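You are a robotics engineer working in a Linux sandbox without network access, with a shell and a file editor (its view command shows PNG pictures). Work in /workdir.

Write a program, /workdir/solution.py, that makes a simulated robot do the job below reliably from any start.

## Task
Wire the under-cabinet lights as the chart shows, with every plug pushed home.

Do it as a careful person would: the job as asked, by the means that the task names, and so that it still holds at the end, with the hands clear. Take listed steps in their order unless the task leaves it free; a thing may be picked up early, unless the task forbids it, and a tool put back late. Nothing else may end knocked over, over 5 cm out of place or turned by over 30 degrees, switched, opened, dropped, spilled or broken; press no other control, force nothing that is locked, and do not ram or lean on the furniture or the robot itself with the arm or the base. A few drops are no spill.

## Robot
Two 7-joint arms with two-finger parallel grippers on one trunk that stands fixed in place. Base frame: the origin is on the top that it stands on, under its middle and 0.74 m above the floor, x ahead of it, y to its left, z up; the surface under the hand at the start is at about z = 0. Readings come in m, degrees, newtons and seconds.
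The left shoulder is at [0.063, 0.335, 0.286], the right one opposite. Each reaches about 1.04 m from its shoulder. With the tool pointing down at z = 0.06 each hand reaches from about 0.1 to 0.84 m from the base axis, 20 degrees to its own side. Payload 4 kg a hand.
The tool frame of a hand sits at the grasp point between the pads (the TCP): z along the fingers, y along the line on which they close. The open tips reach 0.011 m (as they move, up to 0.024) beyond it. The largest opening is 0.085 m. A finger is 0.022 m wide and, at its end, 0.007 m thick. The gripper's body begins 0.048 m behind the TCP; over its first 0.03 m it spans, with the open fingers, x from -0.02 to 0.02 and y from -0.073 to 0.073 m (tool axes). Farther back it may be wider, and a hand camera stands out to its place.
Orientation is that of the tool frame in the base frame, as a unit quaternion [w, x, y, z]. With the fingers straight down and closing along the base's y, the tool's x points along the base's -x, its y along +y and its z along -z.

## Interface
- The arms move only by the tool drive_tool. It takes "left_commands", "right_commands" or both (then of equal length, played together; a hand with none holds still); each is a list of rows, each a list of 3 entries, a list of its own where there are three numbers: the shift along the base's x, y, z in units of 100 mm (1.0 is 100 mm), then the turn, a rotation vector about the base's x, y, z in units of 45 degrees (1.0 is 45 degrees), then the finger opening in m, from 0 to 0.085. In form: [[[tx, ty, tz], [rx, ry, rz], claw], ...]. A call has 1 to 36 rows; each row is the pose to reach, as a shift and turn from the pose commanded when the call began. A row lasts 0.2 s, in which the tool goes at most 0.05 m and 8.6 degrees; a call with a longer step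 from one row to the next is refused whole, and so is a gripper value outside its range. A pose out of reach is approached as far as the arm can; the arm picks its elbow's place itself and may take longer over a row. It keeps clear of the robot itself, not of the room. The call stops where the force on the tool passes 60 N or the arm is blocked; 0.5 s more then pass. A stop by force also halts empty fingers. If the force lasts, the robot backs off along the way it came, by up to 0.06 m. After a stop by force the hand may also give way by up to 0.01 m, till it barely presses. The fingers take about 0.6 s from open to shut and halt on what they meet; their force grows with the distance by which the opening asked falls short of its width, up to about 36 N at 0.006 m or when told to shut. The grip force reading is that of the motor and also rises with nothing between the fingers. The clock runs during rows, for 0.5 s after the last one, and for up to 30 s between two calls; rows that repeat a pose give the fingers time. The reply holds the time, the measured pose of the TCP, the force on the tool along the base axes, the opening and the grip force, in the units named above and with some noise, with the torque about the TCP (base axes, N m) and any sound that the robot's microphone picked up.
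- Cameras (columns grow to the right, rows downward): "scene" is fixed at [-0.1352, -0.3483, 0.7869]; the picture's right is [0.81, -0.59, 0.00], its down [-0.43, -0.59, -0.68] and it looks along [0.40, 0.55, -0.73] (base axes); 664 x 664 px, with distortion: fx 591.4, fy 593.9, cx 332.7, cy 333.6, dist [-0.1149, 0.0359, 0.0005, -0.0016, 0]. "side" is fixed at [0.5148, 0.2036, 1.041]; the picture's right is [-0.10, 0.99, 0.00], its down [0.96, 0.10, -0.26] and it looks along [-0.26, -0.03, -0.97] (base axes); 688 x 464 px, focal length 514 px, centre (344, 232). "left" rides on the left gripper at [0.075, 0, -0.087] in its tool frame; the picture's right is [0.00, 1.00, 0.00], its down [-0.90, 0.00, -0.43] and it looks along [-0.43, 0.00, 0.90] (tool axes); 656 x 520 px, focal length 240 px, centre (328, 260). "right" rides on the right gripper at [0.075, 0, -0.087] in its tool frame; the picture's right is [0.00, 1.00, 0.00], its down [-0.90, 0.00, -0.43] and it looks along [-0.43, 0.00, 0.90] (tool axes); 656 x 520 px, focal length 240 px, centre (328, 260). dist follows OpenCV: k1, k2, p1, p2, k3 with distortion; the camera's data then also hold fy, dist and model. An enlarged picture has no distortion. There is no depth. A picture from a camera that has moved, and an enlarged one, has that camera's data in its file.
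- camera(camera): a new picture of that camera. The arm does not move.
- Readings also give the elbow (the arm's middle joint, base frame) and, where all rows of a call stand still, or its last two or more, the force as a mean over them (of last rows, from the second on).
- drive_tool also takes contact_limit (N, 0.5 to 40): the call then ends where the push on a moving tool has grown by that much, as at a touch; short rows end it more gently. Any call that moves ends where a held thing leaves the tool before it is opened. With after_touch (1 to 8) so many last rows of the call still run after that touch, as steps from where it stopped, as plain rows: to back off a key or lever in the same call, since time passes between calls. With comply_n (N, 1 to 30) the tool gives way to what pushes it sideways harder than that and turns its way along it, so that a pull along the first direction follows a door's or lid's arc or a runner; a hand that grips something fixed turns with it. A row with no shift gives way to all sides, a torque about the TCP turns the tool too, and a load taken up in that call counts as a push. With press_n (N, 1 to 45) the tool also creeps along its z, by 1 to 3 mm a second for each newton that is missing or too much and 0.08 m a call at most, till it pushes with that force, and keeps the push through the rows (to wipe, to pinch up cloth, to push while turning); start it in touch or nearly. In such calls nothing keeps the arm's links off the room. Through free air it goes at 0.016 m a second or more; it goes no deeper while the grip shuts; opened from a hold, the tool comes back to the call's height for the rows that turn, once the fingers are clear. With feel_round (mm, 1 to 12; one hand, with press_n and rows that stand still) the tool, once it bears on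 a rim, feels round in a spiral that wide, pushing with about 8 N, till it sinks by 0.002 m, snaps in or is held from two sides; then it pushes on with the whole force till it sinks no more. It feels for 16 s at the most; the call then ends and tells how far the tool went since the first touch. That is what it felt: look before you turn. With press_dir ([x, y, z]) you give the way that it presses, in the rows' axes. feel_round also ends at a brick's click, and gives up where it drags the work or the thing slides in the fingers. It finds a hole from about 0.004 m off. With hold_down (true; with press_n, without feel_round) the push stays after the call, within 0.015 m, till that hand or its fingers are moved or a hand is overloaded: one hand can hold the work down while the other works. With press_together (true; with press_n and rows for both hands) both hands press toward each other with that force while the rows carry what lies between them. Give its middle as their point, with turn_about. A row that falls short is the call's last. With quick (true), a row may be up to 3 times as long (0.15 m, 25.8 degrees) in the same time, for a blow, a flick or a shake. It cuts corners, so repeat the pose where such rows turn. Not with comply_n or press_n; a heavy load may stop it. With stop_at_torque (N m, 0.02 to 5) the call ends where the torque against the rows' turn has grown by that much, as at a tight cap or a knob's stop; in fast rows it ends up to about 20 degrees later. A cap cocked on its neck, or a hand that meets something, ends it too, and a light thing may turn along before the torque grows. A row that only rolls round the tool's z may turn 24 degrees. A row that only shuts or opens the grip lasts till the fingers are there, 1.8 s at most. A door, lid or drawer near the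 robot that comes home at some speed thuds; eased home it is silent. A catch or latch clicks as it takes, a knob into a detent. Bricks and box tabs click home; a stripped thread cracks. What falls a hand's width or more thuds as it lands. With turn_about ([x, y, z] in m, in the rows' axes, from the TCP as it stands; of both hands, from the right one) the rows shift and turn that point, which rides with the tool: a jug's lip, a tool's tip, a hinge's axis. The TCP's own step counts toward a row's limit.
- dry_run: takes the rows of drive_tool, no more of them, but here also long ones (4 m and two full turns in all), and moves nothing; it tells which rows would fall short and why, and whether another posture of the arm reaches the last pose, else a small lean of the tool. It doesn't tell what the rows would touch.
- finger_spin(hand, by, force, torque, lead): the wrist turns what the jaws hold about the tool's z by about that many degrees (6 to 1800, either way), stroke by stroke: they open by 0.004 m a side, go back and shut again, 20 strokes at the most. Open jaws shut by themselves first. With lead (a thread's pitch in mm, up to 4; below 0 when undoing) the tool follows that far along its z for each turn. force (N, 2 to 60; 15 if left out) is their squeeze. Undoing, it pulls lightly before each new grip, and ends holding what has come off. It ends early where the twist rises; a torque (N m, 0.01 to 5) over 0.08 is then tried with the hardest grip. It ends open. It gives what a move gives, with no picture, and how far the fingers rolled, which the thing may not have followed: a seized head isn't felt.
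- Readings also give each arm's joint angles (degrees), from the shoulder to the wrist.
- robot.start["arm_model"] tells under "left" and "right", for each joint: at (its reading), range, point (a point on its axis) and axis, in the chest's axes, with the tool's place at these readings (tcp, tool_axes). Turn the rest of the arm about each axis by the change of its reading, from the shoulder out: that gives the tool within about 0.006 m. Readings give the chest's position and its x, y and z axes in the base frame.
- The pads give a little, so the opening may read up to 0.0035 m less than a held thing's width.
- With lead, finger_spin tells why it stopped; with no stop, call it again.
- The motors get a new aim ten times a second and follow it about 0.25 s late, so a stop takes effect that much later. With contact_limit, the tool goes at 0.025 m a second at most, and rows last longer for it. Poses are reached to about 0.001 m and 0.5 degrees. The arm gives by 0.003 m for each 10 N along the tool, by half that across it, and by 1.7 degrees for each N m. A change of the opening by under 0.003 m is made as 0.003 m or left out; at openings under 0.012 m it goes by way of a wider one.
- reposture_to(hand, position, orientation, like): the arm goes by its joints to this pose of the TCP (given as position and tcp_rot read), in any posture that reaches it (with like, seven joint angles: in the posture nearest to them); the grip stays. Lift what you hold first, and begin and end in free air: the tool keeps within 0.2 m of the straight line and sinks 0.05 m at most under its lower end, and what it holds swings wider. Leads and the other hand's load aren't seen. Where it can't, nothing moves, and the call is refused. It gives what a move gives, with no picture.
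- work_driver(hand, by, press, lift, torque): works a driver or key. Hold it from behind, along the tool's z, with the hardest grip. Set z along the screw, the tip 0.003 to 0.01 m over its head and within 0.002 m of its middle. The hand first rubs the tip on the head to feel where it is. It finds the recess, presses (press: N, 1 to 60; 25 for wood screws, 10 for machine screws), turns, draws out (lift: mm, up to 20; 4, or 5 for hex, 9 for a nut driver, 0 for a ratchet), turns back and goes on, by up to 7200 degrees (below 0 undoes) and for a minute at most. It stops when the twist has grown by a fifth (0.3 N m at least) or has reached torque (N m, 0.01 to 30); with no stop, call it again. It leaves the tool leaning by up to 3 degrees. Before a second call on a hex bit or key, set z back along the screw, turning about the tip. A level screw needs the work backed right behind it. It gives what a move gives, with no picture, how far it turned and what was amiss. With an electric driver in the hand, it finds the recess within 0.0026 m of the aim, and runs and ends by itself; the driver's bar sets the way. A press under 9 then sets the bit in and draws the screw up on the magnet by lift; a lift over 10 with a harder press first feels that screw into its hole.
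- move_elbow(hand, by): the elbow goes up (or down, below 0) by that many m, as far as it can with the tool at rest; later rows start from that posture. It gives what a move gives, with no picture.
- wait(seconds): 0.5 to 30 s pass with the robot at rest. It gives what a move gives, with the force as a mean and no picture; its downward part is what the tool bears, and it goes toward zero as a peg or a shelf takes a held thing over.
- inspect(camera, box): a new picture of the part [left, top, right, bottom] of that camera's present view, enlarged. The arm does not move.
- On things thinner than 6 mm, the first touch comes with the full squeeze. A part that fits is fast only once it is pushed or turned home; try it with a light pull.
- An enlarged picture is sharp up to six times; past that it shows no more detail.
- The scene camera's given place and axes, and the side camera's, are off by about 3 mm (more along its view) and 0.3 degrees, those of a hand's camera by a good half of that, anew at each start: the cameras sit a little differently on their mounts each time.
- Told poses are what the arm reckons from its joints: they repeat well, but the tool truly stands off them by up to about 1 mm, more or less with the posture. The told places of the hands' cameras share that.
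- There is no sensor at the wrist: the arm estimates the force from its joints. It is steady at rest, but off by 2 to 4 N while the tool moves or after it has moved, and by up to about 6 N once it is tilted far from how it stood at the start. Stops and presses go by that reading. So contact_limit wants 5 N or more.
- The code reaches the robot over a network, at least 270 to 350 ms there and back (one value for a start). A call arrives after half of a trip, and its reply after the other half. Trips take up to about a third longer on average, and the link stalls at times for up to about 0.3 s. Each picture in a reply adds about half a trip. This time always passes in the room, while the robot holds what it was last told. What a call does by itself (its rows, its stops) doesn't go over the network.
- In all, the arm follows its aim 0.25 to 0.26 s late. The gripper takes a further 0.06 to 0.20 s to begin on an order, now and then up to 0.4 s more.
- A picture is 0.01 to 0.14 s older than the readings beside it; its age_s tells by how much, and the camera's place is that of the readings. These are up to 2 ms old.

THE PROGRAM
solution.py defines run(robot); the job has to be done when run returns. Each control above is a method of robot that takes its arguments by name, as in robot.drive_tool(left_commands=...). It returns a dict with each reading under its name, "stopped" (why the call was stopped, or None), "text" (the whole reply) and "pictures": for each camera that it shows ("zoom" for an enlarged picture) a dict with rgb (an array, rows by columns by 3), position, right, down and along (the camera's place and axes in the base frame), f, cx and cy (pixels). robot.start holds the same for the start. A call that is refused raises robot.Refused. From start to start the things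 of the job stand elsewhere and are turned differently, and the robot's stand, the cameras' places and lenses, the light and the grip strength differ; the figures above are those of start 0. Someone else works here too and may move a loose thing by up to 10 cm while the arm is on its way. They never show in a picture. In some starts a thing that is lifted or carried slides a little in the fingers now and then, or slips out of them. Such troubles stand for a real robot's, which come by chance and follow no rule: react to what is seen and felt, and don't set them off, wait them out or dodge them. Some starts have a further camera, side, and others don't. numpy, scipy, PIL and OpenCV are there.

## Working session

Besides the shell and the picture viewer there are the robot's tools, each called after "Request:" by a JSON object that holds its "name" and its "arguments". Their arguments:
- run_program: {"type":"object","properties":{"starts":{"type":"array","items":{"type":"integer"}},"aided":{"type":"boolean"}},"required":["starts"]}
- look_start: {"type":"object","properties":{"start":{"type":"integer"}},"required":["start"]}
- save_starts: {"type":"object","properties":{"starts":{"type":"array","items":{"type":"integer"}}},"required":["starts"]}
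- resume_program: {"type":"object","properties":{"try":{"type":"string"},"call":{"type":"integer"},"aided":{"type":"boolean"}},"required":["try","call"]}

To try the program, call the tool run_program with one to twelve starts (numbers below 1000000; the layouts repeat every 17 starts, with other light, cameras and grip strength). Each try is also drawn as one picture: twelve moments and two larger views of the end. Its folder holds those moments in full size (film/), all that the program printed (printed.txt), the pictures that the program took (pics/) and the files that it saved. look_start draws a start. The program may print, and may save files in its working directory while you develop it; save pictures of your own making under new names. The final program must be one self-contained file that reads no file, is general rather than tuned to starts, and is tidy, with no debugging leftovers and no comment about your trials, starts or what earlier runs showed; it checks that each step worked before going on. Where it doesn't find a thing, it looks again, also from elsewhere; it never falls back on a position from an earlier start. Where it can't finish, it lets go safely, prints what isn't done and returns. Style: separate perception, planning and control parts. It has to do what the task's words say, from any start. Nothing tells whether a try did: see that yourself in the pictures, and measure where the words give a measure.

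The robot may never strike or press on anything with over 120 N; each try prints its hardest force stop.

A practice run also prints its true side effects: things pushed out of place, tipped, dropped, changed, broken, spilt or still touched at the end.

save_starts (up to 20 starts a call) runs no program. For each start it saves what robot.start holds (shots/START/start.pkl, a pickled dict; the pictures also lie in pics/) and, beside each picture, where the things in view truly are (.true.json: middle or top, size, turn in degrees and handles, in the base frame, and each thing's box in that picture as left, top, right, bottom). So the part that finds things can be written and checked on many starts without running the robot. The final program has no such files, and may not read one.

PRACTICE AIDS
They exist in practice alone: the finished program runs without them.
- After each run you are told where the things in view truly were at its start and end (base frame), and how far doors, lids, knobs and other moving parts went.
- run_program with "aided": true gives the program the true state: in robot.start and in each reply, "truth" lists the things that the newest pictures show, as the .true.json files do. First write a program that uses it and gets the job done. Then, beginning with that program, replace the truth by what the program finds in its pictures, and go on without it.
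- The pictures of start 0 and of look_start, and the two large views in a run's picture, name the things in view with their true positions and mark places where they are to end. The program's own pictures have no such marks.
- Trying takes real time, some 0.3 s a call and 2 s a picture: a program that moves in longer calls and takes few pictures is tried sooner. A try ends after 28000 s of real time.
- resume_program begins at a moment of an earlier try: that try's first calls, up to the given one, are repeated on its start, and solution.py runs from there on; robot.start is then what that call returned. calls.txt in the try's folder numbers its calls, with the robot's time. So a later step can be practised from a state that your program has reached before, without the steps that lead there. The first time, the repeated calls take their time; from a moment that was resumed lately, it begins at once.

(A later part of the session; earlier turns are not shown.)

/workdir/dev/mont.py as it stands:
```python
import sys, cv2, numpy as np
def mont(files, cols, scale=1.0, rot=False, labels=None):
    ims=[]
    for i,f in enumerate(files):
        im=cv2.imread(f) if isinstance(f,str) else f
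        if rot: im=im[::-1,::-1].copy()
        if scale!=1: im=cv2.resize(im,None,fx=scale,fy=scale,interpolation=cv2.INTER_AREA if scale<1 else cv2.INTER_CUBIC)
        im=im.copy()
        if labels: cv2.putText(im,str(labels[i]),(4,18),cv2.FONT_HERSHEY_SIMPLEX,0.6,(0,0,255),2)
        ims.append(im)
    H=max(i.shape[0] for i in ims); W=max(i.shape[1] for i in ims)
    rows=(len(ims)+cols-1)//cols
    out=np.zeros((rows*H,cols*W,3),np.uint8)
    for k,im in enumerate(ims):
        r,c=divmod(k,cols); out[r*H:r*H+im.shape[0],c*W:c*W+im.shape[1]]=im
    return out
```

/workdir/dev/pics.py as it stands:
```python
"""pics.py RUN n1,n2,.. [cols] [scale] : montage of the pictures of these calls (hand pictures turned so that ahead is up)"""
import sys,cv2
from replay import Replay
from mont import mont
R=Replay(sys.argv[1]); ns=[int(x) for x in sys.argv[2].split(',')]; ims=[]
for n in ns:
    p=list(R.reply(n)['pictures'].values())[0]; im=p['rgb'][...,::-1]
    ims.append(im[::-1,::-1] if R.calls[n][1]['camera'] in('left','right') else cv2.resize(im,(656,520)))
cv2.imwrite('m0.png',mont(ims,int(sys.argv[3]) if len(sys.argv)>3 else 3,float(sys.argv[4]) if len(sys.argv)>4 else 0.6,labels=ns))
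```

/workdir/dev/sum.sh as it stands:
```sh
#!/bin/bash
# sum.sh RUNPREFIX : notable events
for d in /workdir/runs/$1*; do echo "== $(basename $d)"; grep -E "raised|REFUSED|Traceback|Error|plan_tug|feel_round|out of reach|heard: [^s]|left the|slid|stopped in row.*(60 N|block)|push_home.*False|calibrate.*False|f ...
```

Request:
{"name": "run_program", "arguments": {"starts": [4082,4085,4086,4087,4092,4093,4094,4095,4096], "aided": true}}

```text
start 4082: the program ran to its end; ended at 492 s after 228 calls; force stops 0; side effects: none; picture: runs/019_start4082/film.png
truly, at the start (base frame, m): black link lead middle [0.218, 0.321, 0.002]; black plug middle [0.327, 0.343, 0.006], turned -93.0 degrees; black plug middle [0.324, 0.287, 0.006], turned -93.0 degrees; black link lead middle [0.183, 0.02, 0.002]; black plug middle [0.272, 0.087, 0.006], turned -67.0 degrees; black plug middle [0.293, 0.036, 0.006], turned -67.0 degrees; white link lead middle [0.218, -0.156, 0.006]; white plug middle [0.321, -0.094, 0.006], turned -75.0 degrees; white plug middle [0.336, -0.148, 0.006], turned -75.0 degrees; white link lead middle [0.163, -0.151, 0.002]; white plug middle [0.273, -0.171, 0.006], turned -115.0 degrees; white plug middle [0.249, -0.222, 0.006], turned -115.0 degrees; white link lead middle [0.233, -0.333, 0.002]; white plug middle [0.338, -0.296, 0.006], turned -85.0 degrees; white plug middle [0.343, -0.352, 0.006], turned -85.0 degrees; wiring chart middle [0.625, 0.0, 0.133], turned -92.0 degrees
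truly, at the end (base frame, m): black link lead middle [0.266, 0.225, 0.014]; black plug middle [0.373, 0.27, 0.031], turned -90.0 degrees; black plug middle [0.374, 0.189, 0.031], turned -90.0 degrees; black link lead middle [0.267, 0.06, 0.013]; black plug middle [0.373, 0.151, 0.031], turned -90.0 degrees; black plug middle [0.374, -0.033, 0.031], turned -90.0 degrees; white link lead middle [0.264, -0.051, 0.015]; white plug middle [0.374, 0.055, 0.031], turned -90.0 degrees; white plug middle [0.374, -0.147, 0.031], turned -91.0 degrees; white link lead middle [0.267, -0.162, 0.013]; white plug middle [0.374, -0.071, 0.031], turned -90.0 degrees; white plug middle [0.373, -0.25, 0.031], turned -91.0 degrees; white link lead middle [0.274, -0.232, 0.017]; white plug middle [0.373, -0.109, 0.031], turned -90.0 degrees; white plug middle [0.374, -0.365, 0.031], turned -90.0 degrees

start 4085: the program ran to its end; ended at 546 s after 244 calls; force stops 0; side effects: none; picture: runs/019_start4085/film.png
truly, at the start (base frame, m): black link lead middle [0.248, 0.377, 0.002]; black plug middle [0.357, 0.351, 0.006], turned -118.0 degrees; black plug middle [0.331, 0.301, 0.006], turned -118.0 degrees; black link lead middle [0.278, 0.143, 0.002]; black plug middle [0.383, 0.105, 0.006], turned -124.0 degrees; black plug middle [0.352, 0.059, 0.006], turned -124.0 degrees; white link lead middle [0.222, -0.056, 0.002]; white plug middle [0.333, -0.042, 0.006], turned -97.0 degrees; white plug middle [0.326, -0.097, 0.006], turned -97.0 degrees; white link lead middle [0.247, -0.118, 0.004]; white plug middle [0.365, -0.15, 0.006], turned -120.0 degrees; white plug middle [0.337, -0.199, 0.006], turned -120.0 degrees; white link lead middle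 [0.207, -0.311, 0.002]; white plug middle [0.318, -0.298, 0.006], turned -98.0 degrees; white plug middle [0.31, -0.354, 0.006], turned -98.0 degrees; wiring chart middle [0.668, 0.046, 0.133], turned -88.0 degrees
truly, at the end (base frame, m): black link lead middle [0.316, 0.225, 0.013]; black plug middle [0.424, 0.27, 0.031], turned -90.0 degrees; black plug middle [0.423, 0.189, 0.031], turned -90.0 degrees; black link lead middle [0.317, 0.06, 0.013]; black plug middle [0.423, 0.151, 0.031], turned -89.0 degrees; black plug middle [0.423, -0.033, 0.031], turned -90.0 degrees; white link lead middle [0.318, -0.051, 0.013]; white plug middle [0.423, 0.055, 0.031], turned -90.0 degrees; white plug middle [0.424, -0.147, 0.031], turned -91.0 degrees; white link lead middle [0.336, -0.163, 0.018]; white plug middle [0.424, -0.071, 0.031], turned 90.0 degrees; white plug middle [0.423, -0.25, 0.031], turned 89.0 degrees; white link lead middle [0.324, -0.24, 0.014]; white plug middle [0.424, -0.109, 0.031], turned -90.0 degrees; white plug middle [0.423, -0.365, 0.031], turned -91.0 degrees

start 4086: the program ran to its end; ended at 674 s after 287 calls; force stops 0; side effects: none; picture: runs/019_start4086/film.png
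truly, at the start (base frame, m): black link lead middle [0.214, 0.219, 0.002]; black plug middle [0.324, 0.238, 0.006], turned -95.0 degrees; black plug middle [0.319, 0.182, 0.006], turned -95.0 degrees; black link lead middle [0.272, 0.109, 0.002]; black plug middle [0.386, 0.141, 0.006], turned -108.0 degrees; black plug middle [0.368, 0.087, 0.006], turned -108.0 degrees; white link lead middle [0.263, -0.214, 0.003]; white plug middle [0.332, -0.125, 0.006], turned -56.0 degrees; white plug middle [0.365, -0.171, 0.006], turned -53.0 degrees; white link lead middle [0.274, -0.226, 0.002]; white plug middle [0.388, -0.256, 0.006], turned -120.0 degrees; white plug middle [0.345, -0.302, 0.006], turned -115.0 degrees; white link lead middle [0.257, -0.446, 0.002]; white plug middle [0.357, -0.396, 0.006], turned -78.0 degrees; white plug middle [0.368, -0.451, 0.006], turned -78.0 degrees; wiring chart middle [0.666, -0.1, 0.133], turned -92.0 degrees
truly, at the end (base frame, m): black link lead middle [0.319, 0.175, 0.013]; black plug middle [0.423, 0.22, 0.031], turned -90.0 degrees; black plug middle [0.423, 0.139, 0.032], turned -90.0 degrees; black link lead middle [0.323, -0.015, 0.012]; black plug middle [0.424, 0.101, 0.031], turned -90.0 degrees; black plug middle [0.424, -0.083, 0.031], turned -91.0 degrees; white link lead middle [0.318, -0.093, 0.012]; white plug middle [0.423, 0.005, 0.031], turned -90.0 degrees; white plug middle [0.423, -0.197, 0.031], turned -91.0 degrees; white link lead middle [0.317, -0.207, 0.013]; white plug middle [0.424, -0.121, 0.031], turned -90.0 degrees; white plug middle [0.423, -0.3, 0.031], turned -91.0 degrees; white link lead middle [0.324, -0.29, 0.013]; white plug middle [0.423, -0.159, 0.031], turned -90.0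 degrees; white plug middle [0.423, -0.415, 0.031], turned -90.0 degrees; tailpiece washer middle [0.25, 0.955, 0.006], turned -90.0 degrees

start 4087: the program ran to its end; ended at 488 s after 221 calls; force stops 0; side effects: none; picture: runs/019_start4087/film.png
truly, at the start (base frame, m): black link lead middle [0.205, 0.377, 0.002]; black plug middle [0.308, 0.42, 0.006], turned -82.0 degrees; black plug middle [0.316, 0.365, 0.006], turned -82.0 degrees; black link lead middle [0.2, 0.224, 0.002]; black plug middle [0.3, 0.273, 0.006], turned -79.0 degrees; black plug middle [0.312, 0.218, 0.006], turned -79.0 degrees; white link lead middle [0.18, 0.046, 0.002]; white plug middle [0.284, 0.086, 0.006], turned -83.0 degrees; white plug middle [0.291, 0.031, 0.006], turned -83.0 degrees; white link lead middle [0.195, -0.134, 0.002]; white plug middle [0.28, -0.062, 0.006], turned -64.0 degrees; white plug middle [0.304, -0.113, 0.006], turned -64.0 degrees; white link lead middle [0.218, -0.321, 0.002]; white plug middle [0.299, -0.244, 0.006], turned -61.0 degrees; white plug middle [0.326, -0.293, 0.006], turned -61.0 degrees; wiring chart middle [0.619, 0.059, 0.133], turned -92.0 degrees
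truly, at the end (base frame, m): black link lead middle [0.313, 0.298, 0.033]; black plug middle [0.373, 0.37, 0.031], turned -90.0 degrees; black plug middle [0.374, 0.288, 0.031], turned -88.0 degrees; black link lead middle [0.267, 0.157, 0.014]; black plug middle [0.372, 0.251, 0.032], turned -91.0 degrees; black plug middle [0.373, 0.067, 0.031], turned -91.0 degrees; white link lead middle [0.269, 0.061, 0.012]; white plug middle [0.374, 0.155, 0.031], turned -89.0 degrees; white plug middle [0.374, -0.047, 0.031], turned -90.0 degrees; white link lead middle [0.267, -0.059, 0.012]; white plug middle [0.374, 0.029, 0.031], turned -89.0 degrees; white plug middle [0.374, -0.15, 0.031], turned -91.0 degrees; white link lead middle [0.274, -0.134, 0.014]; white plug middle [0.373, -0.009, 0.031], turned -90.0 degrees; white plug middle [0.374, -0.265, 0.031], turned -90.0 degrees

start 4092: the program ran to its end; ended at 593 s after 279 calls; force stops 0; side effects: none; picture: runs/019_start4092/film.png
truly, at the start (base frame, m): black link lead middle [0.24, 0.356, 0.002]; black plug middle [0.351, 0.343, 0.006], turned -111.0 degrees; black plug middle [0.331, 0.291, 0.006], turned -111.0 degrees; black link lead middle [0.262, 0.177, 0.002]; black plug middle [0.368, 0.141, 0.006], turned -123.0 degrees; black plug middle [0.337, 0.094, 0.006], turned -123.0 degrees; white link lead middle [0.287, -0.009, 0.002]; white plug middle [0.392, -0.001, 0.006], turned -89.0 degrees; white plug middle [0.393, -0.057, 0.006], turned -89.0 degrees; white link lead middle [0.238, -0.129, 0.003]; white plug middle [0.335, -0.075, 0.006], turned -75.0 degrees; white plug middle [0.35, -0.129, 0.006], turned -74.0 degrees; white link lead middle [0.197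, -0.243, 0.003]; white plug middle [0.303, -0.276, 0.006], turned -120.0 degrees; white plug middle [0.274, -0.324, 0.006], turned -123.0 degrees; wiring chart middle [0.668, -0.02, 0.133], turned -88.0 degrees
truly, at the end (base frame, m): black link lead middle [0.316, 0.281, 0.013]; black plug middle [0.423, 0.32, 0.031], turned -90.0 degrees; black plug middle [0.424, 0.239, 0.031], turned -90.0 degrees; black link lead middle [0.318, 0.114, 0.014]; black plug middle [0.424, 0.201, 0.031], turned -89.0 degrees; black plug middle [0.424, 0.017, 0.031], turned -90.0 degrees; white link lead middle [0.319, 0.013, 0.011]; white plug middle [0.423, 0.105, 0.031], turned -90.0 degrees; white plug middle [0.424, -0.097, 0.031], turned -90.0 degrees; white link lead middle [0.338, -0.075, 0.016]; white plug middle [0.423, -0.021, 0.03], turned -90.0 degrees; white plug middle [0.423, -0.199, 0.031], turned -93.0 degrees; white link lead middle [0.328, -0.192, 0.018]; white plug middle [0.424, -0.059, 0.031], turned -90.0 degrees; white plug middle [0.423, -0.315, 0.031], turned -91.0 degrees

start 4093: the program ran to its end; ended at 528 s after 243 calls; force stops 0; side effects: none; picture: runs/019_start4093/film.png
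truly, at the start (base frame, m): black link lead middle [0.283, 0.35, 0.002]; black plug middle [0.352, 0.437, 0.006], turned -53.0 degrees; black plug middle [0.386, 0.392, 0.006], turned -53.0 degrees; black link lead middle [0.279, 0.3, 0.004]; black plug middle [0.381, 0.255, 0.006], turned -130.0 degrees; black plug middle [0.346, 0.21, 0.006], turned -126.0 degrees; white link lead middle [0.22, 0.023, 0.002]; white plug middle [0.331, 0.034, 0.006], turned -99.0 degrees; white plug middle [0.323, -0.021, 0.006], turned -99.0 degrees; white link lead middle [0.24, -0.125, 0.002]; white plug middle [0.338, -0.072, 0.006], turned -76.0 degrees; white plug middle [0.351, -0.127, 0.006], turned -76.0 degrees; white link lead middle [0.213, -0.291, 0.002]; white plug middle [0.322, -0.268, 0.006], turned -93.0 degrees; white plug middle [0.32, -0.324, 0.006], turned -93.0 degrees; wiring chart middle [0.677, 0.027, 0.133], turned -87.0 degrees
truly, at the end (base frame, m): black link lead middle [0.317, 0.33, 0.011]; black plug middle [0.424, 0.37, 0.031], turned -90.0 degrees; black plug middle [0.424, 0.289, 0.031], turned -89.0 degrees; black link lead middle [0.317, 0.16, 0.012]; black plug middle [0.424, 0.251, 0.031], turned -90.0 degrees; black plug middle [0.424, 0.067, 0.031], turned -91.0 degrees; white link lead middle [0.319, 0.053, 0.013]; white plug middle [0.424, 0.155, 0.031], turned -90.0 degrees; white plug middle [0.424, -0.047, 0.031], turned -90.0 degrees; white link lead middle [0.318, -0.062, 0.013]; white plug middle [0.424, 0.029, 0.031], turned -90.0 degrees; white plug middle [0.424, -0.15, 0.031], turned -91.0 degrees; white link lead middle [0.324, -0.139, 0.014]; white plug middle [0.424, -0.009, 0.031], turned -90.0 degrees; white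 plug middle [0.424, -0.265, 0.031], turned -91.0 degrees

start 4094: the program ran to its end; ended at 539 s after 247 calls; force stops 0; side effects: none; picture: runs/019_start4094/film.png
truly, at the start (base frame, m): black link lead middle [0.255, 0.429, 0.002]; black plug middle [0.366, 0.436, 0.006], turned -101.0 degrees; black plug middle [0.355, 0.381, 0.006], turned -101.0 degrees; black link lead middle [0.274, 0.242, 0.002]; black plug middle [0.365, 0.306, 0.006], turned -70.0 degrees; black plug middle [0.384, 0.254, 0.006], turned -70.0 degrees; white link lead middle [0.219, 0.09, 0.002]; white plug middle [0.328, 0.111, 0.006], turned -94.0 degrees; white plug middle [0.324, 0.055, 0.006], turned -94.0 degrees; white link lead middle [0.274, -0.141, 0.004]; white plug middle [0.356, -0.07, 0.006], turned -57.0 degrees; white plug middle [0.387, -0.117, 0.006], turned -57.0 degrees; white link lead middle [0.236, -0.183, 0.002]; white plug middle [0.348, -0.181, 0.006], turned -104.0 degrees; white plug middle [0.335, -0.235, 0.006], turned -104.0 degrees; wiring chart middle [0.667, 0.134, 0.133], turned -92.0 degrees
truly, at the end (base frame, m): black link lead middle [0.317, 0.376, 0.013]; black plug middle [0.424, 0.42, 0.031], turned -90.0 degrees; black plug middle [0.424, 0.339, 0.031], turned -90.0 degrees; black link lead middle [0.317, 0.21, 0.013]; black plug middle [0.424, 0.301, 0.031], turned -90.0 degrees; black plug middle [0.423, 0.117, 0.031], turned -91.0 degrees; white link lead middle [0.319, 0.102, 0.013]; white plug middle [0.424, 0.205, 0.031], turned -90.0 degrees; white plug middle [0.423, 0.003, 0.031], turned -91.0 degrees; white link lead middle [0.316, -0.002, 0.013]; white plug middle [0.424, 0.079,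 0.031], turned -90.0 degrees; white plug middle [0.423, -0.1, 0.031], turned -91.0 degrees; white link lead middle [0.324, -0.089, 0.014]; white plug middle [0.424, 0.041, 0.031], turned -90.0 degrees; white plug middle [0.423, -0.215, 0.031], turned -91.0 degrees

start 4095: the program ran to its end; ended at 602 s after 267 calls; force stops 0; side effects: none; picture: runs/019_start4095/film.png
truly, at the start (base frame, m): black link lead middle [0.273, 0.359, 0.002]; black plug middle [0.383, 0.344, 0.006], turned -113.0 degrees; black plug middle [0.362, 0.292, 0.006], turned -113.0 degrees; black link lead middle [0.261, 0.184, 0.003]; black plug middle [0.357, 0.24, 0.006], turned -74.0 degrees; black plug middle [0.373, 0.186, 0.006], turned -74.0 degrees; white link lead middle [0.227, 0.072, 0.004]; white plug middle [0.337, 0.089, 0.006], turned -97.0 degrees; white plug middle [0.332, 0.032, 0.006], turned -97.0 degrees; white link lead middle [0.255, -0.051, 0.002]; white plug middle [0.363, -0.08, 0.006], turned -121.0 degrees; white plug middle [0.334, -0.128, 0.006], turned -121.0 degrees; white link lead middle [0.24, -0.349, 0.002]; white plug middle [0.332, -0.286, 0.006], turned -70.0 degrees; white plug middle [0.351, -0.339, 0.006], turned -70.0 degrees; wiring chart middle [0.661, 0.097, 0.133], turned -91.0 degrees
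truly, at the end (base frame, m): black link lead middle [0.316, 0.334, 0.012]; black plug middle [0.424, 0.37, 0.031], turned -90.0 degrees; black plug middle [0.424, 0.289, 0.031], turned -90.0 degrees; black link lead middle [0.317, 0.159, 0.014]; black plug middle [0.424, 0.251, 0.031], turned -90.0 degrees; black plug middle [0.423, 0.067, 0.032], turned -90.0 degrees; white link lead middle [0.319, 0.062, 0.011]; white plug middle [0.424, 0.155, 0.031], turned -90.0 degrees; white plug middle [0.423, -0.047, 0.031], turned -91.0 degrees; white link lead middle [0.317, -0.058, 0.012]; white plug middle [0.424, 0.029, 0.031], turned -90.0 degrees; white plug middle [0.424, -0.15, 0.031], turned -90.0 degrees; white link lead middle [0.324, -0.139, 0.015]; white plug middle [0.424, -0.009, 0.031], turned -90.0 degrees; white plug middle [0.424, -0.265, 0.031], turned -91.0 degrees

start 4096: the program ran to its end; ended at 648 s after 293 calls; force stops 0; side effects: none; picture: runs/019_start4096/film.png
truly, at the start (base frame, m): black link lead middle [0.22, 0.371, 0.002]; black plug middle [0.33, 0.349, 0.006], turned -116.0 degrees; black plug middle [0.306, 0.299, 0.006], turned -116.0 degrees; black link lead middle [0.205, 0.095, 0.002]; black plug middle [0.298, 0.156, 0.006], turned -72.0 degrees; black plug middle [0.316, 0.103, 0.006], turned -72.0 degrees; white link lead middle [0.185, -0.066, 0.002]; white plug middle [0.294, -0.043, 0.006], turned -93.0 degrees; white plug middle [0.292, -0.099, 0.006], turned -93.0 degrees; white link lead middle [0.221, -0.215, 0.002]; white plug middle [0.332, -0.22, 0.006], turned -107.0 degrees; white plug middle [0.316, -0.274, 0.006], turned -107.0 degrees; white link lead middle [0.227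, -0.443, 0.002]; white plug middle [0.327, -0.392, 0.006], turned -77.0 degrees; white plug middle [0.339, -0.447, 0.006], turned -77.0 degrees; wiring chart middle [0.634, -0.02, 0.133], turned -91.0 degrees
truly, at the end (base frame, m): black link lead middle [0.271, 0.23, 0.018]; black plug middle [0.373, 0.27, 0.031], turned -90.0 degrees; black plug middle [0.373, 0.189, 0.032], turned -89.0 degrees; black link lead middle [0.268, 0.057, 0.012]; black plug middle [0.374, 0.151, 0.031], turned -90.0 degrees; black plug middle [0.374, -0.033, 0.031], turned -90.0 degrees; white link lead middle [0.269, -0.048, 0.013]; white plug middle [0.374, 0.055, 0.031], turned -90.0 degrees; white plug middle [0.374, -0.147, 0.031], turned -91.0 degrees; white link lead middle [0.267, -0.158, 0.012]; white plug middle [0.374, -0.071, 0.031], turned -90.0 degrees; white plug middle [0.374, -0.25, 0.031], turned -90.0 degrees; white link lead middle [0.274, -0.242, 0.014]; white plug middle [0.373, -0.109, 0.031], turned -90.0 degrees; white plug middle [0.373, -0.365, 0.031], turned -91.0 degrees
```

```bash
cd /workdir; dev/sum.sh 019 200; for d in runs/019*; do echo $d $(grep '^seated_gap' $d/log.txt | awk '{print $(NF-2)}' | tr '\n' ' '); done; cat runs/019_start4082/printed.txt
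```

```text
== 019_start4082
rest_pose [0.0s] NOTE rest
recover [0.0s] NOTE False [-48.0, 21.3, 1.4, 100.9, -0.2, 57.8, 79.6]
is_touched [0.0s] NOTE w[ 0.282 -0.158]h14
plan_tug [0.4s] w[ 0.282 -0.158]h14 left at [ 0.2085 -0.1552  0.0018] h165 pitch 20 open 0.016 shift [-0.0676  0.0181  0.    ] cost 2.1
snaps: 14 14 24 24 24 14 24 24 14 24  min certainty: 19 19 27 
== 019_start4085
plan_step [0.0s] NOTE no step; 0 options
plan_tug [0.3s] w[ 0.328 -0.041]h-6 right at [ 0.2661 -0.0234  0.0018] h-29 pitch 0 open 0.016 shift [-0.09  0.    0.  ] cost 2.2
pull raised Setback('the fingers did not get the cord')
plan_tug [0.3s] w[ 0.331 -0.041]h15 right at [ 0.2922 -0.0512  0.0018] h-5 pitch 0 open 0.016 shift [-0.0869  0.0233  0.    ] cost 1.3
rest_pose [0.0s] NOTE rest
recover [0.0s] NOTE False [32.6, 17.7, -1.4, 106.5, 0.4, 55.6, 146.4]
snaps: 24 14 24 24 14 24 24 14 14 14  min certainty: 24 24 25 
== 019_start4086
is_touched [0.0s] NOTE b[0.315 0.181]h-5
is_touched [0.0s] NOTE b[0.316 0.181]h-5
plan_tug [0.4s] b[0.316 0.181]h-5 right at [0.2091 0.1611 0.0018] h-21 pitch -20 open 0.016 shift [ 0.1344 -0.1344  0.    ] cost 4.4
plan_step [0.0s] NOTE no step; 0 options
is_touched [0.0s] NOTE b[0.375 0.114]h62
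plan_tug [0.3s] b[0.375 0.114]h62 right at [0.3615 0.053  0.0018] h101 pitch 0 open 0.016 shift [-0.0636 -0.0636  0.    ] cost 1.7
plan_tug [0.3s] b[0.325 0.053]h27 right at [0.2728 0.0016 0.0018] h230 pitch 0 open 0.016 shift [-0.075   0.1299  0.    ] cost 3.8
fit_held_plug [0.2s] match 0.50 0.86 moved [-0.1834  0.1711  1.4679] [0.4 0.2 4.3] err [ 1.6762 -0.7698 -0.975 ] dh 0.2 NOTE slid
is_touched [0.0s] NOTE b[0.384 0.141]h-7
is_touched [0.0s] NOTE b[0.38  0.124]h37
plan_tug [0.3s] b[0.38  0.124]h37 right at [0.3153 0.0838 0.0018] h214 pitch 0 open 0.016 shift [-0.1159 -0.0311  0.    ] cost 1.9
snaps: 24 32 14 24 24 14 24 24 24 24  min certainty: 6 6 18 
== 019_start4087
is_touched [0.0s] NOTE b[0.296 0.271]h12
seated_gap [0.0s] black [0.3816 0.2509 0.032 ] 1.6 match 0.83 NOTE
snaps: 24 24 14 32 14 14 14 24 24 14  min certainty: 27 40 40 
== 019_start4092
plan_relay [0.0s] NOTE none
plan_tug [0.3s] w[ 0.389 -0.001]h1 right at [0.3492 0.001  0.0018] h-31 pitch 0 open 0.016 shift [-0.0636 -0.0636  0.    ] cost 4.8
pull raised Setback('the fingers did not get the cord')
plan_relay [0.0s] NOTE none
plan_tug [0.3s] w[0.388 0.002]h9 right at [0.3303 0.0125 0.0018] h-30 pitch 0 open 0.022 shift [-0.15  0.    0.  ] cost 5.4
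   #133 t272.7 r 6 {'contact_limit': 12} [0.3189 0.0135 0.0422] [-29.7   0.2   0.3] F [-2.1, -0.9, -1.0] w 0.0029 j7 65.3 ['heard: pop', "r2 TOUCH]
seated_gap [0.0s] black [0.432 0.017 0.032] None match 0.05 NOTE
is_empty [0.1s] NOTE CONTROLLER IN True
fit_held_plug [0.0s] match 0.96 0.90 moved [-0.8907  0.3698  2.0671] [-0.2  0.1  3.8] err [ 0.9638  0.3803 -0.0074] dh 0.0 NOTE slid
is_touched [0.0s] NOTE w[ 0.331 -0.076]h15
is_touched [0.0s] NOTE w[ 0.331 -0.076]h16
plan_tug [0.3s] w[ 0.331 -0.076]h16 right at [ 0.2686 -0.0787  0.0018] h160 pitch 20 open 0.016 shift [-0.09  0.    0.  ] cost 2.0
snaps: 24 24 24 14 14 24 24 14 24 14 14  min certainty: 26 26 28 
== 019_start4093
plan_tug [0.4s] b[0.337 0.226]h-20 left at [0.2799 0.2719 0.0018] h130 pitch 20 open 0.016 shift [-0.0849 -0.0849  0.    ] cost 2.6
plan_tug [0.4s] b[0.339 0.21 ]h-8 left at [0.2983 0.2141 0.0018] h201 pitch 20 open 0.016 shift [-0.0676 -0.0181  0.    ] cost 1.6
is_touched [0.0s] NOTE b[0.347 0.256]h10
is_touched [0.0s] NOTE b[0.348 0.255]h11
plan_tug [0.3s] b[0.348 0.255]h11 right at [0.272  0.2474 0.0018] h5 pitch 0 open 0.016 shift [-0.0311 -0.1159  0.    ] cost 2.2
pull raised Setback('the fingers did not get the cord')
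snaps: 24 14 24 24 14 14 14 24 24 24  min certainty: 3 3 3 
== 019_start4094
is_touched [0.0s] NOTE w[0.324 0.111]h-5
is_touched [0.0s] NOTE w[0.325 0.111]h-4
plan_tug [0.3s] w[0.325 0.111]h-4 left at [0.2634 0.126  0.0018] h153 pitch 20 open 0.016 shift [-0.0869 -0.0233  0.    ] cost 2.4
pull raised Setback('the fingers did not get the cord')
is_touched [0.0s] NOTE w[0.325 0.123]h28
plan_tug [0.3s] w[0.325 0.123]h28 left at [0.2765 0.1044 0.0018] h171 pitch 20 open 0.016 shift [-0.0869  0.0233  0.    ] cost 1.8
snaps: 24 24 24 14 14 24 24 14 24 24  min certainty:  2 2 
== 019_start4095
plan_tug [0.3s] w[0.322 0.044]h-32 right at [0.283  0.0778 0.0018] h-69 pitch 0 open 0.016 shift [-0.0869 -0.0233  0.    ] cost 2.0
plan_tug [0.3s] w[0.326 0.026]h-11 right at [0.1972 0.0082 0.0018] h-24 pitch 0 open 0.016 shift [0.0492 0.1835 0.    ] cost 5.0
   #114 t262.4 r 4 {'contact_limit': 12} [0.2692 0.0725 0.0439] [-69.1   1.1   0.1] F [-1.0, 2.2, -1.1] w 0.0029 j7 30.2 ['heard: pop', "r2 TOUCH]
seated_gap [0.0s] black [0.4325 0.067  0.032 ] None match 0.11 NOTE
is_empty [0.1s] NOTE CONTROLLER IN True
is_touched [0.0s] NOTE w[0.306 0.039]h-42
snaps: 14 24 24 24 14 14 24 24 24 24 24  min certainty: 3 3 24 
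== 019_start4096
is_touched [0.0s] NOTE b[0.294 0.155]h20
plan_step [0.0s] NOTE no step; 0 options
   #89 t187.5 r 10 {'contact_limit': 12} [0.2965 0.1546 0.0727] [41.5  0.5  2. ] F [1.4, 3.0, -1.5] w 0.0119 j7 116.4 ['r2 the held thing left the tool; the commanded pose is now the measured one']
plug_in raised Setback('the plug did not arrive')
is_empty [0.1s] NOTE DIMMER OUT True
plan_tug [0.4s] w[ 0.292 -0.043]h10 right at [ 0.1948 -0.0341  0.0018] h187 pitch 20 open 0.016 shift [-0.0311 -0.1159  0.    ] cost 3.0
plan_tug [0.3s] w[ 0.322 -0.39 ]h-13 right at [ 0.2839 -0.3807  0.0018] h138 pitch 20 open 0.016 shift [-0.0433 -0.025   0.    ] cost 2.1
is_touched [0.0s] NOTE w[ 0.271 -0.433]h-60
plan_tug [0.3s] w[ 0.271 -0.433]h-60 right at [ 0.2506 -0.3991  0.0018] h105 pitch 20 open 0.016 shift [0.045  0.0779 0.    ] cost 3.8
is_touched [0.0s] NOTE w[ 0.313 -0.37 ]h-65
plan_tug [0.4s] w[ 0.313 -0.37 ]h-65 right at [ 0.2938 -0.335   0.0018] h117 pitch 20 open 0.016 shift [-0.0181  0.0676  0.    ] cost 3.1
snaps: 24 24 24 14 14 14 14 24 24 24  min certainty: 19 24 24 
runs/019_start4082 -0.4 -0.1 -0.5 -0.2 -0.3 -0.3 -0.2 -0.1 -0.3 -0.1
runs/019_start4085 -0.2 -0.4 -0.5 -0.7 -0.4 -0.4 -0.8 -0.7 -0.7 -0.9
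runs/019_start4086 -0.3 -0.4 -0.3 -0.3 -0.4 -0.3 -0.9 -0.9 -0.9 -0.9
runs/019_start4087 -0.5 -0.7 -0.0 0.0 -0.1 0.2 -0.2 match 0.4 0.5
runs/019_start4092 -0.5 match -0.3 -0.0 -0.1 0.2 0.2 0.3 0.5 0.4 -0.4 -0.4 -0.5 -0.5 -0.1 0.2 -0.5 -0.5 -0.2 -0.5 -0.2 -0.3 -0.7 -0.6
runs/019_start4093 -0.5 -0.4 -0.6 -0.7 -0.4 -0.4 -0.4 -0.3 0.0 -0.0
runs/019_start4094 -0.4 0.3 -0.5 -0.6 -0.6 -0.4 -0.3 -0.3 -0.2 0.0
runs/019_start4095 match 0.4 0.4 0.6 -0.1 0.0 -0.4 -0.5 -0.4 -0.7 -0.6 -0.6 -0.4 -0.6 -0.6 -0.2 -0.3 -0.3 -0.5 -0.1 -0.0 0.0 0.2
runs/019_start4096 0.3 -0.1 -0.5 -0.4 -0.5 -0.6 -0.7 -0.8 -0.7 -1.1
```

View /workdir/runs/019_start4087/film.png

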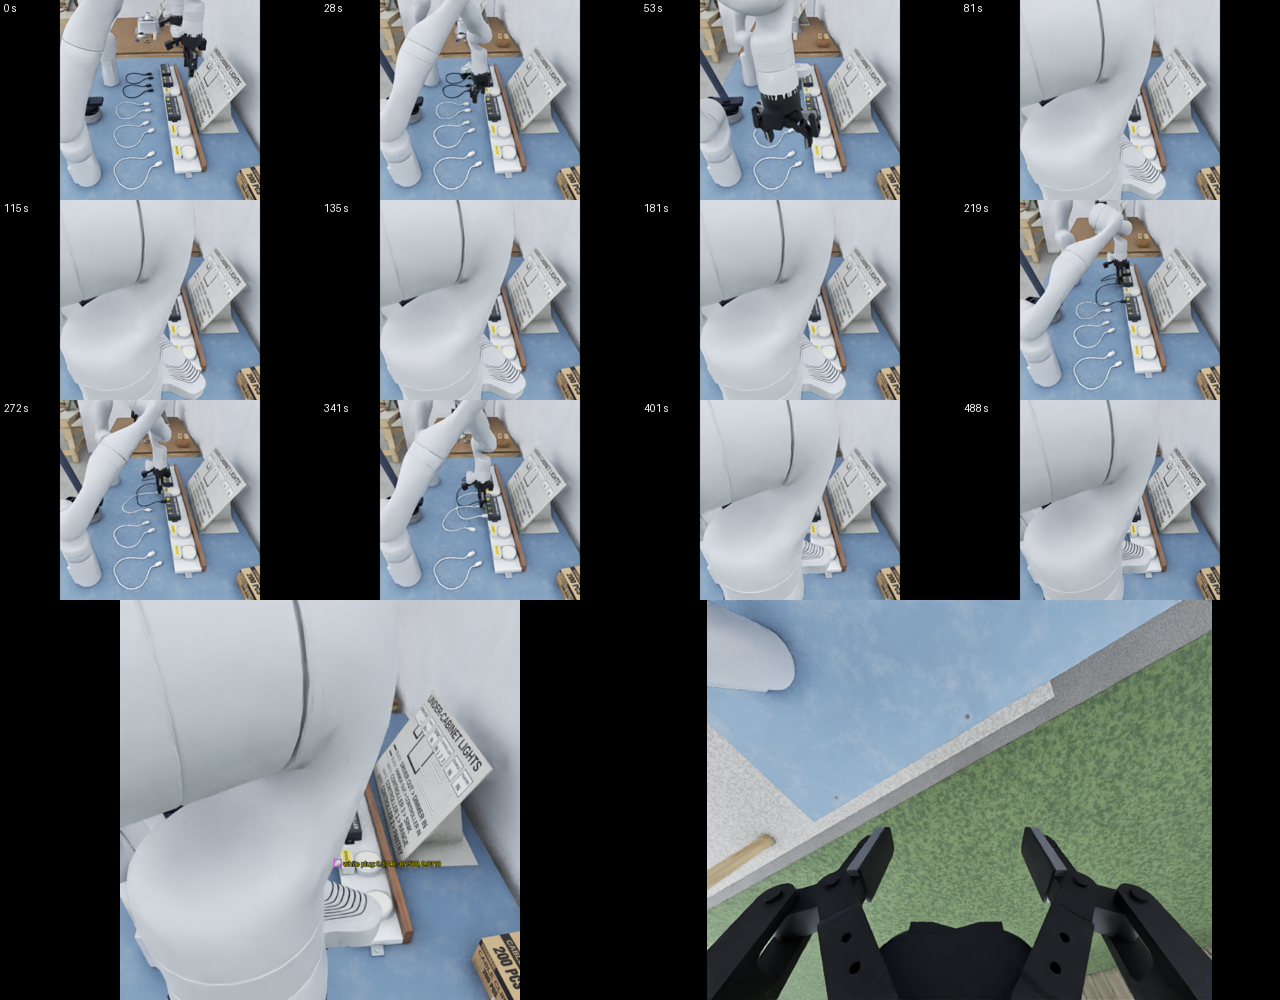

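```bash
cd /workdir; cat dev/seg.sh; grep -n "DIMMER OUT" runs/019_start4087/log.txt | cut -c1-200; awk '/plan_transfer.*DIMMER OUT/{f=1} f{print; n++} n>34{exit}' runs/019_start4087/log.txt | cut -c1-260
```

```text
#!/bin/bash
# seg.sh RUN from to : log between two call numbers
f=$(ls -d /workdir/runs/$1* | tail -1)/log.txt
awk -v a=$2 -v b=$3 '/^   #/{n=substr($1,2)+0} n>=a&&n<=b' $f | sed 's/the force on the tool changed[^]]*/TOUCH/; s/stopped in row \([0-9]*\) ([a-z]* hand): /r\1 /g; s/, .press_dir.: \[[^]]*\]//' | cut -c1-${4:-300}
25:read_chart [1.8s] [('DRIVER OUT', 'DIMMER IN'), ('DIMMER OUT', 'CONTROLLER IN'), ('CONTROLLER 3', 'SINK'), ('CONTROLLER 1', 'RANGE'), ('CONTROLLER 2', 'PANTRY')]
122:plan_transfer [0.1s] right b[0.298 0.269]h35 -> DIMMER OUT pitch 0 roll 0 seat 0 cost 1.0 sure 150
133:sight_sockets [0.0s] ['DIMMER OUT'] of ['DIMMER OUT'] miss [0.4868 0.0412]
plan_transfer [0.1s] right b[0.298 0.269]h35 -> DIMMER OUT pitch 0 roll 0 seat 0 cost 1.0 sure 150
   #85 t195.4 l 17  [0.2633 0.63   0.3003] [120.4   0.3  -0. ] F [1.0, -3.0, -0.9] w 0.0852 j7 120.3 
   #86 t201.3 r 21  [0.2916 0.1541 0.1242] [12.  -0.   0.3] F [0.2, 1.0, 0.3] w 0.0852 j7 110.2 
   #87 t203.2 r 5  [0.2952 0.267  0.0853] [35.2 -0.2  0.2] F [-1.1, 0.1, 1.4] w 0.0852 j7 131.4 
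   #88 pic23 inspect {'camera': 'right', 'box': [253, 199, 402, 317]}
finger_room [0.0s] b[0.298 0.27 ]h35 0.002 err [ 1.4469 -0.4414 -0.0722] dh -0.4
   #89 t205.6 r 5  [0.2977 0.2684 0.0464] [34.2  0.1 -1.2] F [-1.7, -1.2, 0.7] w 0.0188 j7 131.2 
   #90 t207.4 r 3 {'contact_limit': 9} [0.2972 0.2691 0.0261] [34.8 -0.  -1.8] F [-0.3, -0.9, 0.9] w 0.0188 j7 131.8 
   #91 t209.2 r 3  [0.2974 0.2686 0.0267] [34.8  0.  -1.6] F [0.2, -0.9, 1.2] w 0.012 j7 131.7 
   #92 t214.6 r 10 {'contact_limit': 12} [0.3082 0.2524 0.0525] [-0.1 -0.  -0.1] F [0.0, -1.4, -0.1] w 0.012 j7 99.9 
   #93 pic24 inspect {'camera': 'right', 'box': [217, 242, 437, 417]}
sight_sockets [0.0s] ['DIMMER OUT'] of ['DIMMER OUT'] miss [0.4868 0.0412]
fit_held_plug [0.2s] match 0.57 0.85 moved [1.0486 0.1212 0.4352] [ 0.1 -0.   2.2] err [ 2.1139  0.496  -0.1038] dh -0.0
   #94 t216.9 r 4  [0.3531 0.2507 0.0532] [-0.2  0.2 -2.3] F [-0.8, 1.1, 0.9] w 0.012 j7 106.2 
   #95 t218.1 r 2  [0.3543 0.2504 0.0526] [-0.3 -0.4 -2.4] F [-1.0, 1.2, 1.1] w 0.012 j7 106.4 
   #96 t219.5 r 1 {'contact_limit': 7} [0.359  0.251  0.0527] [-0.3 -0.4 -2.4] F [-0.9, 0.6, 0.8] w 0.012 j7 106.9 ["stopped in row 1 (right hand): the force on the tool changed by as much as was asked; the commanded pose now lies on the row's line, as far alo
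   #97 t222.3 r 10 {'press_n': 14, 'press_dir': [1.0, -0.0, 0.0]} [0.3641 0.251  0.0524] [ 0.1 -0.6 -3.4] F [-13.6, -2.5, 3.1] w 0.012 j7 108.5 
enter [0.0s] True at [-3.7182  0.058  -0.666 ]
   #98 t225.1 r 10 {'press_n': 24, 'press_dir': [1.0, -0.0, 0.0], 'comply_n': 3} [0.3674 0.251  0.0529] [ 1.  -0.3 -4.9] F [-24.2, -1.3, 2.3] w 0.012 j7 110.8 
   #99 t228.5 r 13 {'press_n': 24, 'press_dir': [1.0, -0.0, 0.0]} [0.3676 0.2509 0.0529] [ 0.8  0.1 -4.9] F [-24.5, -3.5, 1.2] w 0.012 j7 110.6 
   #100 t231.2 r 10 {'press_n': 24, 'press_dir': [1.0, -0.0, 0.0], 'comply_n': 3} [0.3676 0.2509 0.0529] [ 0.8  0.1 -4.9] F [-24.5, -3.5, 0.9] w 0.012 j7 110.6 
   #101 t234.7 r 13 {'press_n': 24, 'press_dir': [1.0, -0.0, 0.0]} [0.3675 0.2508 0.0527] [ 0.9  0.2 -4.6] F [-23.7, -2.3, 1.9] w 0.012 j7 110.4 
   #102 t237.4 r 10 {'press_n': 32, 'press_dir': [1.0, -0.0, 0.0], 'comply_n': 3} [0.3679 0.2509 0.053 ] [ 1.1 -0.1 -5.4] F [-32.4, -2.3, 2.0] w 0.012 j7 111.2 
   #103 t240.8 r 13 {'press_n': 32, 'press_dir': [1.0, -0.0, 0.0]} [0.369  0.2505 0.053 ] [ 1.4  0.1 -5.7] F [-31.5, -2.4, 1.5] w 0.012 j7 111.8 ['heard: snap']
   #104 t242.8 r 6 {'press_n': 3, 'press_dir': [1.0, -0.0, 0.0]} [0.3674 0.2503 0.0525] [ 0.7  0.9 -3.5] F [-2.8, 8.7, -7.8] w 0.012 j7 109.3 
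   #105 t244.8 r 3  [0.3673 0.2504 0.0525] [ 0.5  0.9 -3.6] F [-1.6, -0.9, -0.6] w 0.0188 j7 109.3 
   #106 t246.4 r 4  [0.3742 0.2457 0.1012] [ 0.1  0.2 -3. ] F [0.0, 0.4, -0.2] w 0.0188 j7 109.8 
push_home [0.1s] True
   #107 t249.8 r 9  [0.2411 0.0519 0.2994] [-0.  0. -0.] F [-0.3, -0.9, -0.7] w 0.0852 j7 103.9 
   #108 pic25 inspect {'camera': 'right', 'box': [0, 0, 370, 293]}
   #109 pic26 inspect {'camera': 'right', 'box': [286, 0, 656, 293]}
survey [2.0s] y=-0.01 w[ 0.296 -0.249]h29>3 c87 | w[ 0.3   -0.116]h25>2 c148 | w[ 0.276 -0.065]h25>1 c148 | w[ 0.323 -0.298]h25>0 c87 | w[0.28  0.085]h7>5 c146 | w[0.287 0.03 ]h6>4 c146
finger_room [0.0s] w[0.28  0.085]h7 0.002 err [ 1.047  -0.1905 -0.113 ] dh -0.2
finger_room [0.0s] w[0.287 0.03 ]h6 0.002 err [ 0.6123 -0.7807 -0.1855] dh -1.0
finger_room [0.0s] w[0.28  0.085]h7 0.002 err [ 1.047  -0.1905 -0.113 ] dh -0.2
```

```bash
cd /workdir; for r in 4092 4095; do echo == $r; grep -B14 -A3 "heard: pop" runs/019_start$r/log.txt | cut -c1-330; done; for r in 4086 4093 4094 4095; do echo == $r; grep '^plan_transfer.*sure' runs/019_start$r/log.txt | sed 's/.*-> //; s/pitch.*sure//' | tr '\n' ';'; echo; done
```

```text
== 4092
   #125 pic33 inspect {'camera': 'right', 'box': [286, 0, 656, 293]}
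survey [2.1s] y=-0.01 w[ 0.331 -0.076]h15>3 c54 | w[0.388 0.002]h9>CONTROLLER 3 c59 | w[ 0.3   -0.274]h-30>4 c55 | w[ 0.346 -0.131]h15>0 c54 | w[ 0.27  -0.325]h-41>2 c55 | w[ 0.277 -0.084]h137>None c54
finger_room [0.0s] w[0.388 0.002]h9 0.0048 err [1.3881 0.1168 0.1347] dh 0.4
finger_room [0.0s] w[0.388 0.002]h9 0.0048 err [1.3881 0.1168 0.1347] dh 0.4
plan_transfer [0.0s] none
plan_relay [0.0s] NOTE none
plan_tug [0.3s] w[0.388 0.002]h9 right at [0.3303 0.0125 0.0018] h-30 pitch 0 open 0.022 shift [-0.15  0.    0.  ] cost 5.4
   #126 t261.2 r 8  [0.3306 0.0127 0.0847] [-29.8   0.3   0.1] F [-0.6, -0.5, -0.4] w 0.0851 j7 70.3 
   #127 pic34 inspect {'camera': 'right', 'box': [260, 201, 391, 305]}
   #128 t263.7 r 5  [0.3305 0.0133 0.0397] [-29.8  -0.3   0.2] F [-1.1, -0.2, -0.7] w 0.0224 j7 67.0 
   #129 t265.2 r 3  [0.3309 0.0135 0.029 ] [-29.8   0.1  -0.1] F [-1.0, 0.0, 0.2] w 0.0224 j7 66.6 
   #130 t266.8 r 1 {'contact_limit': 6} [0.3312 0.0137 0.0239] [-29.8   0.1  -0.1] F [-0.8, 0.6, -0.3] w 0.0224 j7 66.2 ["stopped in row 1 (right hand): the force on the tool changed by as much as was asked; the commanded pose now lies on the row's line, as far along as the tool got"]
   #131 t268.1 r 2  [0.3312 0.0133 0.025 ] [-29.8   0.2  -0.2] F [-0.9, 0.7, -0.5] w 0.0224 j7 66.3 
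   #132 t270.0 r 3  [0.3314 0.0134 0.0251] [-29.8   0.2  -0.2] F [0.2, 0.2, 0.0] w 0.0029 j7 66.3 
   #133 t272.7 r 6 {'contact_limit': 12} [0.3189 0.0135 0.0422] [-29.7   0.2   0.3] F [-2.1, -0.9, -1.0] w 0.0029 j7 65.3 ['heard: pop', "stopped in row 2 (right hand): the force on the tool changed by as much as was asked; the commanded pose now lies on the row's line, as far along as the tool got"]
   #134 t274.3 r 3  [0.3191 0.0135 0.0409] [-29.7   0.2  -0.3] F [-1.3, -0.2, -1.3] w 0.0188 j7 65.9 
   #135 t276.2 r 5  [0.319  0.0128 0.0861] [-29.7   0.3  -0.3] F [-0.9, 0.1, -1.4] w 0.0188 j7 69.2 
   #136 t278.4 r 6  [ 0.4528 -0.0389  0.1094] [ 0.5  0.  -0.2] F [-0.9, -0.3, -0.9] w 0.0851 j7 113.7 
== 4095
   #106 pic26 inspect {'camera': 'right', 'box': [286, 0, 656, 293]}
survey [2.2s] y=-0.01 w[ 0.33  -0.127]h-32>1 c58 | w[ 0.359 -0.078]h-31>0 c58 | w[ 0.328 -0.29 ]h20>5 c3 | w[0.326 0.026]h-11>4 c55 | w[0.322 0.044]h-32>3 c55 | w[ 0.347 -0.343]h16>2 c3 | w[0.238 0.011]h-156>None c78
finger_room [0.0s] w[0.322 0.044]h-32 None err [ 0.7484  0.3848 -0.0799] dh -1.5
finger_room [0.0s] w[0.326 0.026]h-11 None err [ 0.9816  0.2868 -0.1622] dh -1.1
plan_transfer [0.0s] none
plan_tug [0.3s] w[0.322 0.044]h-32 right at [0.283  0.0778 0.0018] h-69 pitch 0 open 0.016 shift [-0.0869 -0.0233  0.    ] cost 2.0
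plan_tug [0.3s] w[0.326 0.026]h-11 right at [0.1972 0.0082 0.0018] h-24 pitch 0 open 0.016 shift [0.0492 0.1835 0.    ] cost 5.0
   #107 t251.0 r 11  [0.2831 0.0781 0.0846] [-68.4   0.   -0. ] F [-1.6, -0.8, 0.7] w 0.0851 j7 35.2 
   #108 pic27 inspect {'camera': 'right', 'box': [261, 201, 392, 305]}
   #109 t253.4 r 5  [0.2833 0.0775 0.0403] [-68.4  -0.1   0.1] F [-1.6, 1.1, -0.4] w 0.0161 j7 33.5 
   #110 t254.8 r 3  [0.2831 0.0778 0.0296] [-68.9   0.   -0. ] F [-1.7, -0.6, -0.2] w 0.0161 j7 32.7 
   #111 t256.4 r 1 {'contact_limit': 6} [0.2834 0.0777 0.0244] [-68.9   0.   -0. ] F [-1.1, 0.0, 1.4] w 0.0161 j7 32.5 ["stopped in row 1 (right hand): the force on the tool changed by as much as was asked; the commanded pose now lies on the row's line, as far along as the tool got"]
   #112 t257.7 r 2  [0.2834 0.0781 0.0254] [-68.9   0.   -0. ] F [0.6, -0.9, -0.3] w 0.0161 j7 32.5 
   #113 t259.5 r 3  [0.2838 0.0779 0.026 ] [-68.9   0.1  -0.1] F [1.5, 0.1, 1.9] w 0.0029 j7 32.5 
   #114 t262.4 r 4 {'contact_limit': 12} [0.2692 0.0725 0.0439] [-69.1   1.1   0.1] F [-1.0, 2.2, -1.1] w 0.0029 j7 30.2 ['heard: pop', "stopped in row 2 (right hand): the force on the tool changed by as much as was asked; the commanded pose now lies on the row's line, as far along as the tool got"]
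   #115 t264.1 r 3  [0.2692 0.0725 0.0438] [-69.2   1.1  -0. ] F [-0.2, 1.0, -1.1] w 0.0187 j7 30.2 
   #116 t265.8 r 4  [0.269  0.0725 0.0891] [-69.2   1.1  -0. ] F [-2.0, 0.2, -1.5] w 0.0187 j7 32.0 
   #117 t268.9 r 11  [0.4478 0.0678 0.11  ] [ 0.1  0.  -0. ] F [-4.2, -0.9, -1.0] w 0.0851 j7 111.3 
== 4086
DRIVER OUT  20;DIMMER IN  115;CONTROLLER IN  141;DIMMER OUT  115;CONTROLLER 3  58;SINK  139;CONTROLLER 1  147;RANGE  150;PANTRY  147;CONTROLLER 2  148;
== 4093
DIMMER IN  74;DRIVER OUT  58;CONTROLLER IN  3;DIMMER OUT  148;CONTROLLER 3  146;SINK  149;RANGE  115;CONTROLLER 1  148;PANTRY  56;CONTROLLER 2  140;
== 4094
DIMMER IN  111;DRIVER OUT  150;CONTROLLER IN  143;DIMMER OUT  149;CONTROLLER 3  147;SINK  117;CONTROLLER 1  70;RANGE  117;PANTRY  148;CONTROLLER 2  148;
== 4095
DRIVER OUT  112;DIMMER IN  148;CONTROLLER IN  145;DIMMER OUT  149;CONTROLLER 3  27;SINK  27;CONTROLLER 1  127;RANGE  150;PANTRY  150;CONTROLLER 2  150;CONTROLLER IN  151;
```

```bash
cd /workdir/dev; python3 pics.py 019_start4092 33,34,35,36 2 1.0; cp m0.png m1.png; python3 pics.py 019_start4095 25,27,28,29 2 1.0
```

```text
Traceback (most recent call last):
  File "/workdir/dev/pics.py", line 7, in <module>
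    p=list(R.reply(n)['pictures'].values())[0]; im=p['rgb'][...,::-1]
      ~~~~~~~~~~~~~~~~~~~~~~~~~~~~~~~~~~~~~^^^
IndexError: list index out of range
Traceback (most recent call last):
  File "/workdir/dev/pics.py", line 7, in <module>
    p=list(R.reply(n)['pictures'].values())[0]; im=p['rgb'][...,::-1]
      ~~~~~~~~~~~~~~~~~~~~~~~~~~~~~~~~~~~~~^^^
IndexError: list index out of range
```

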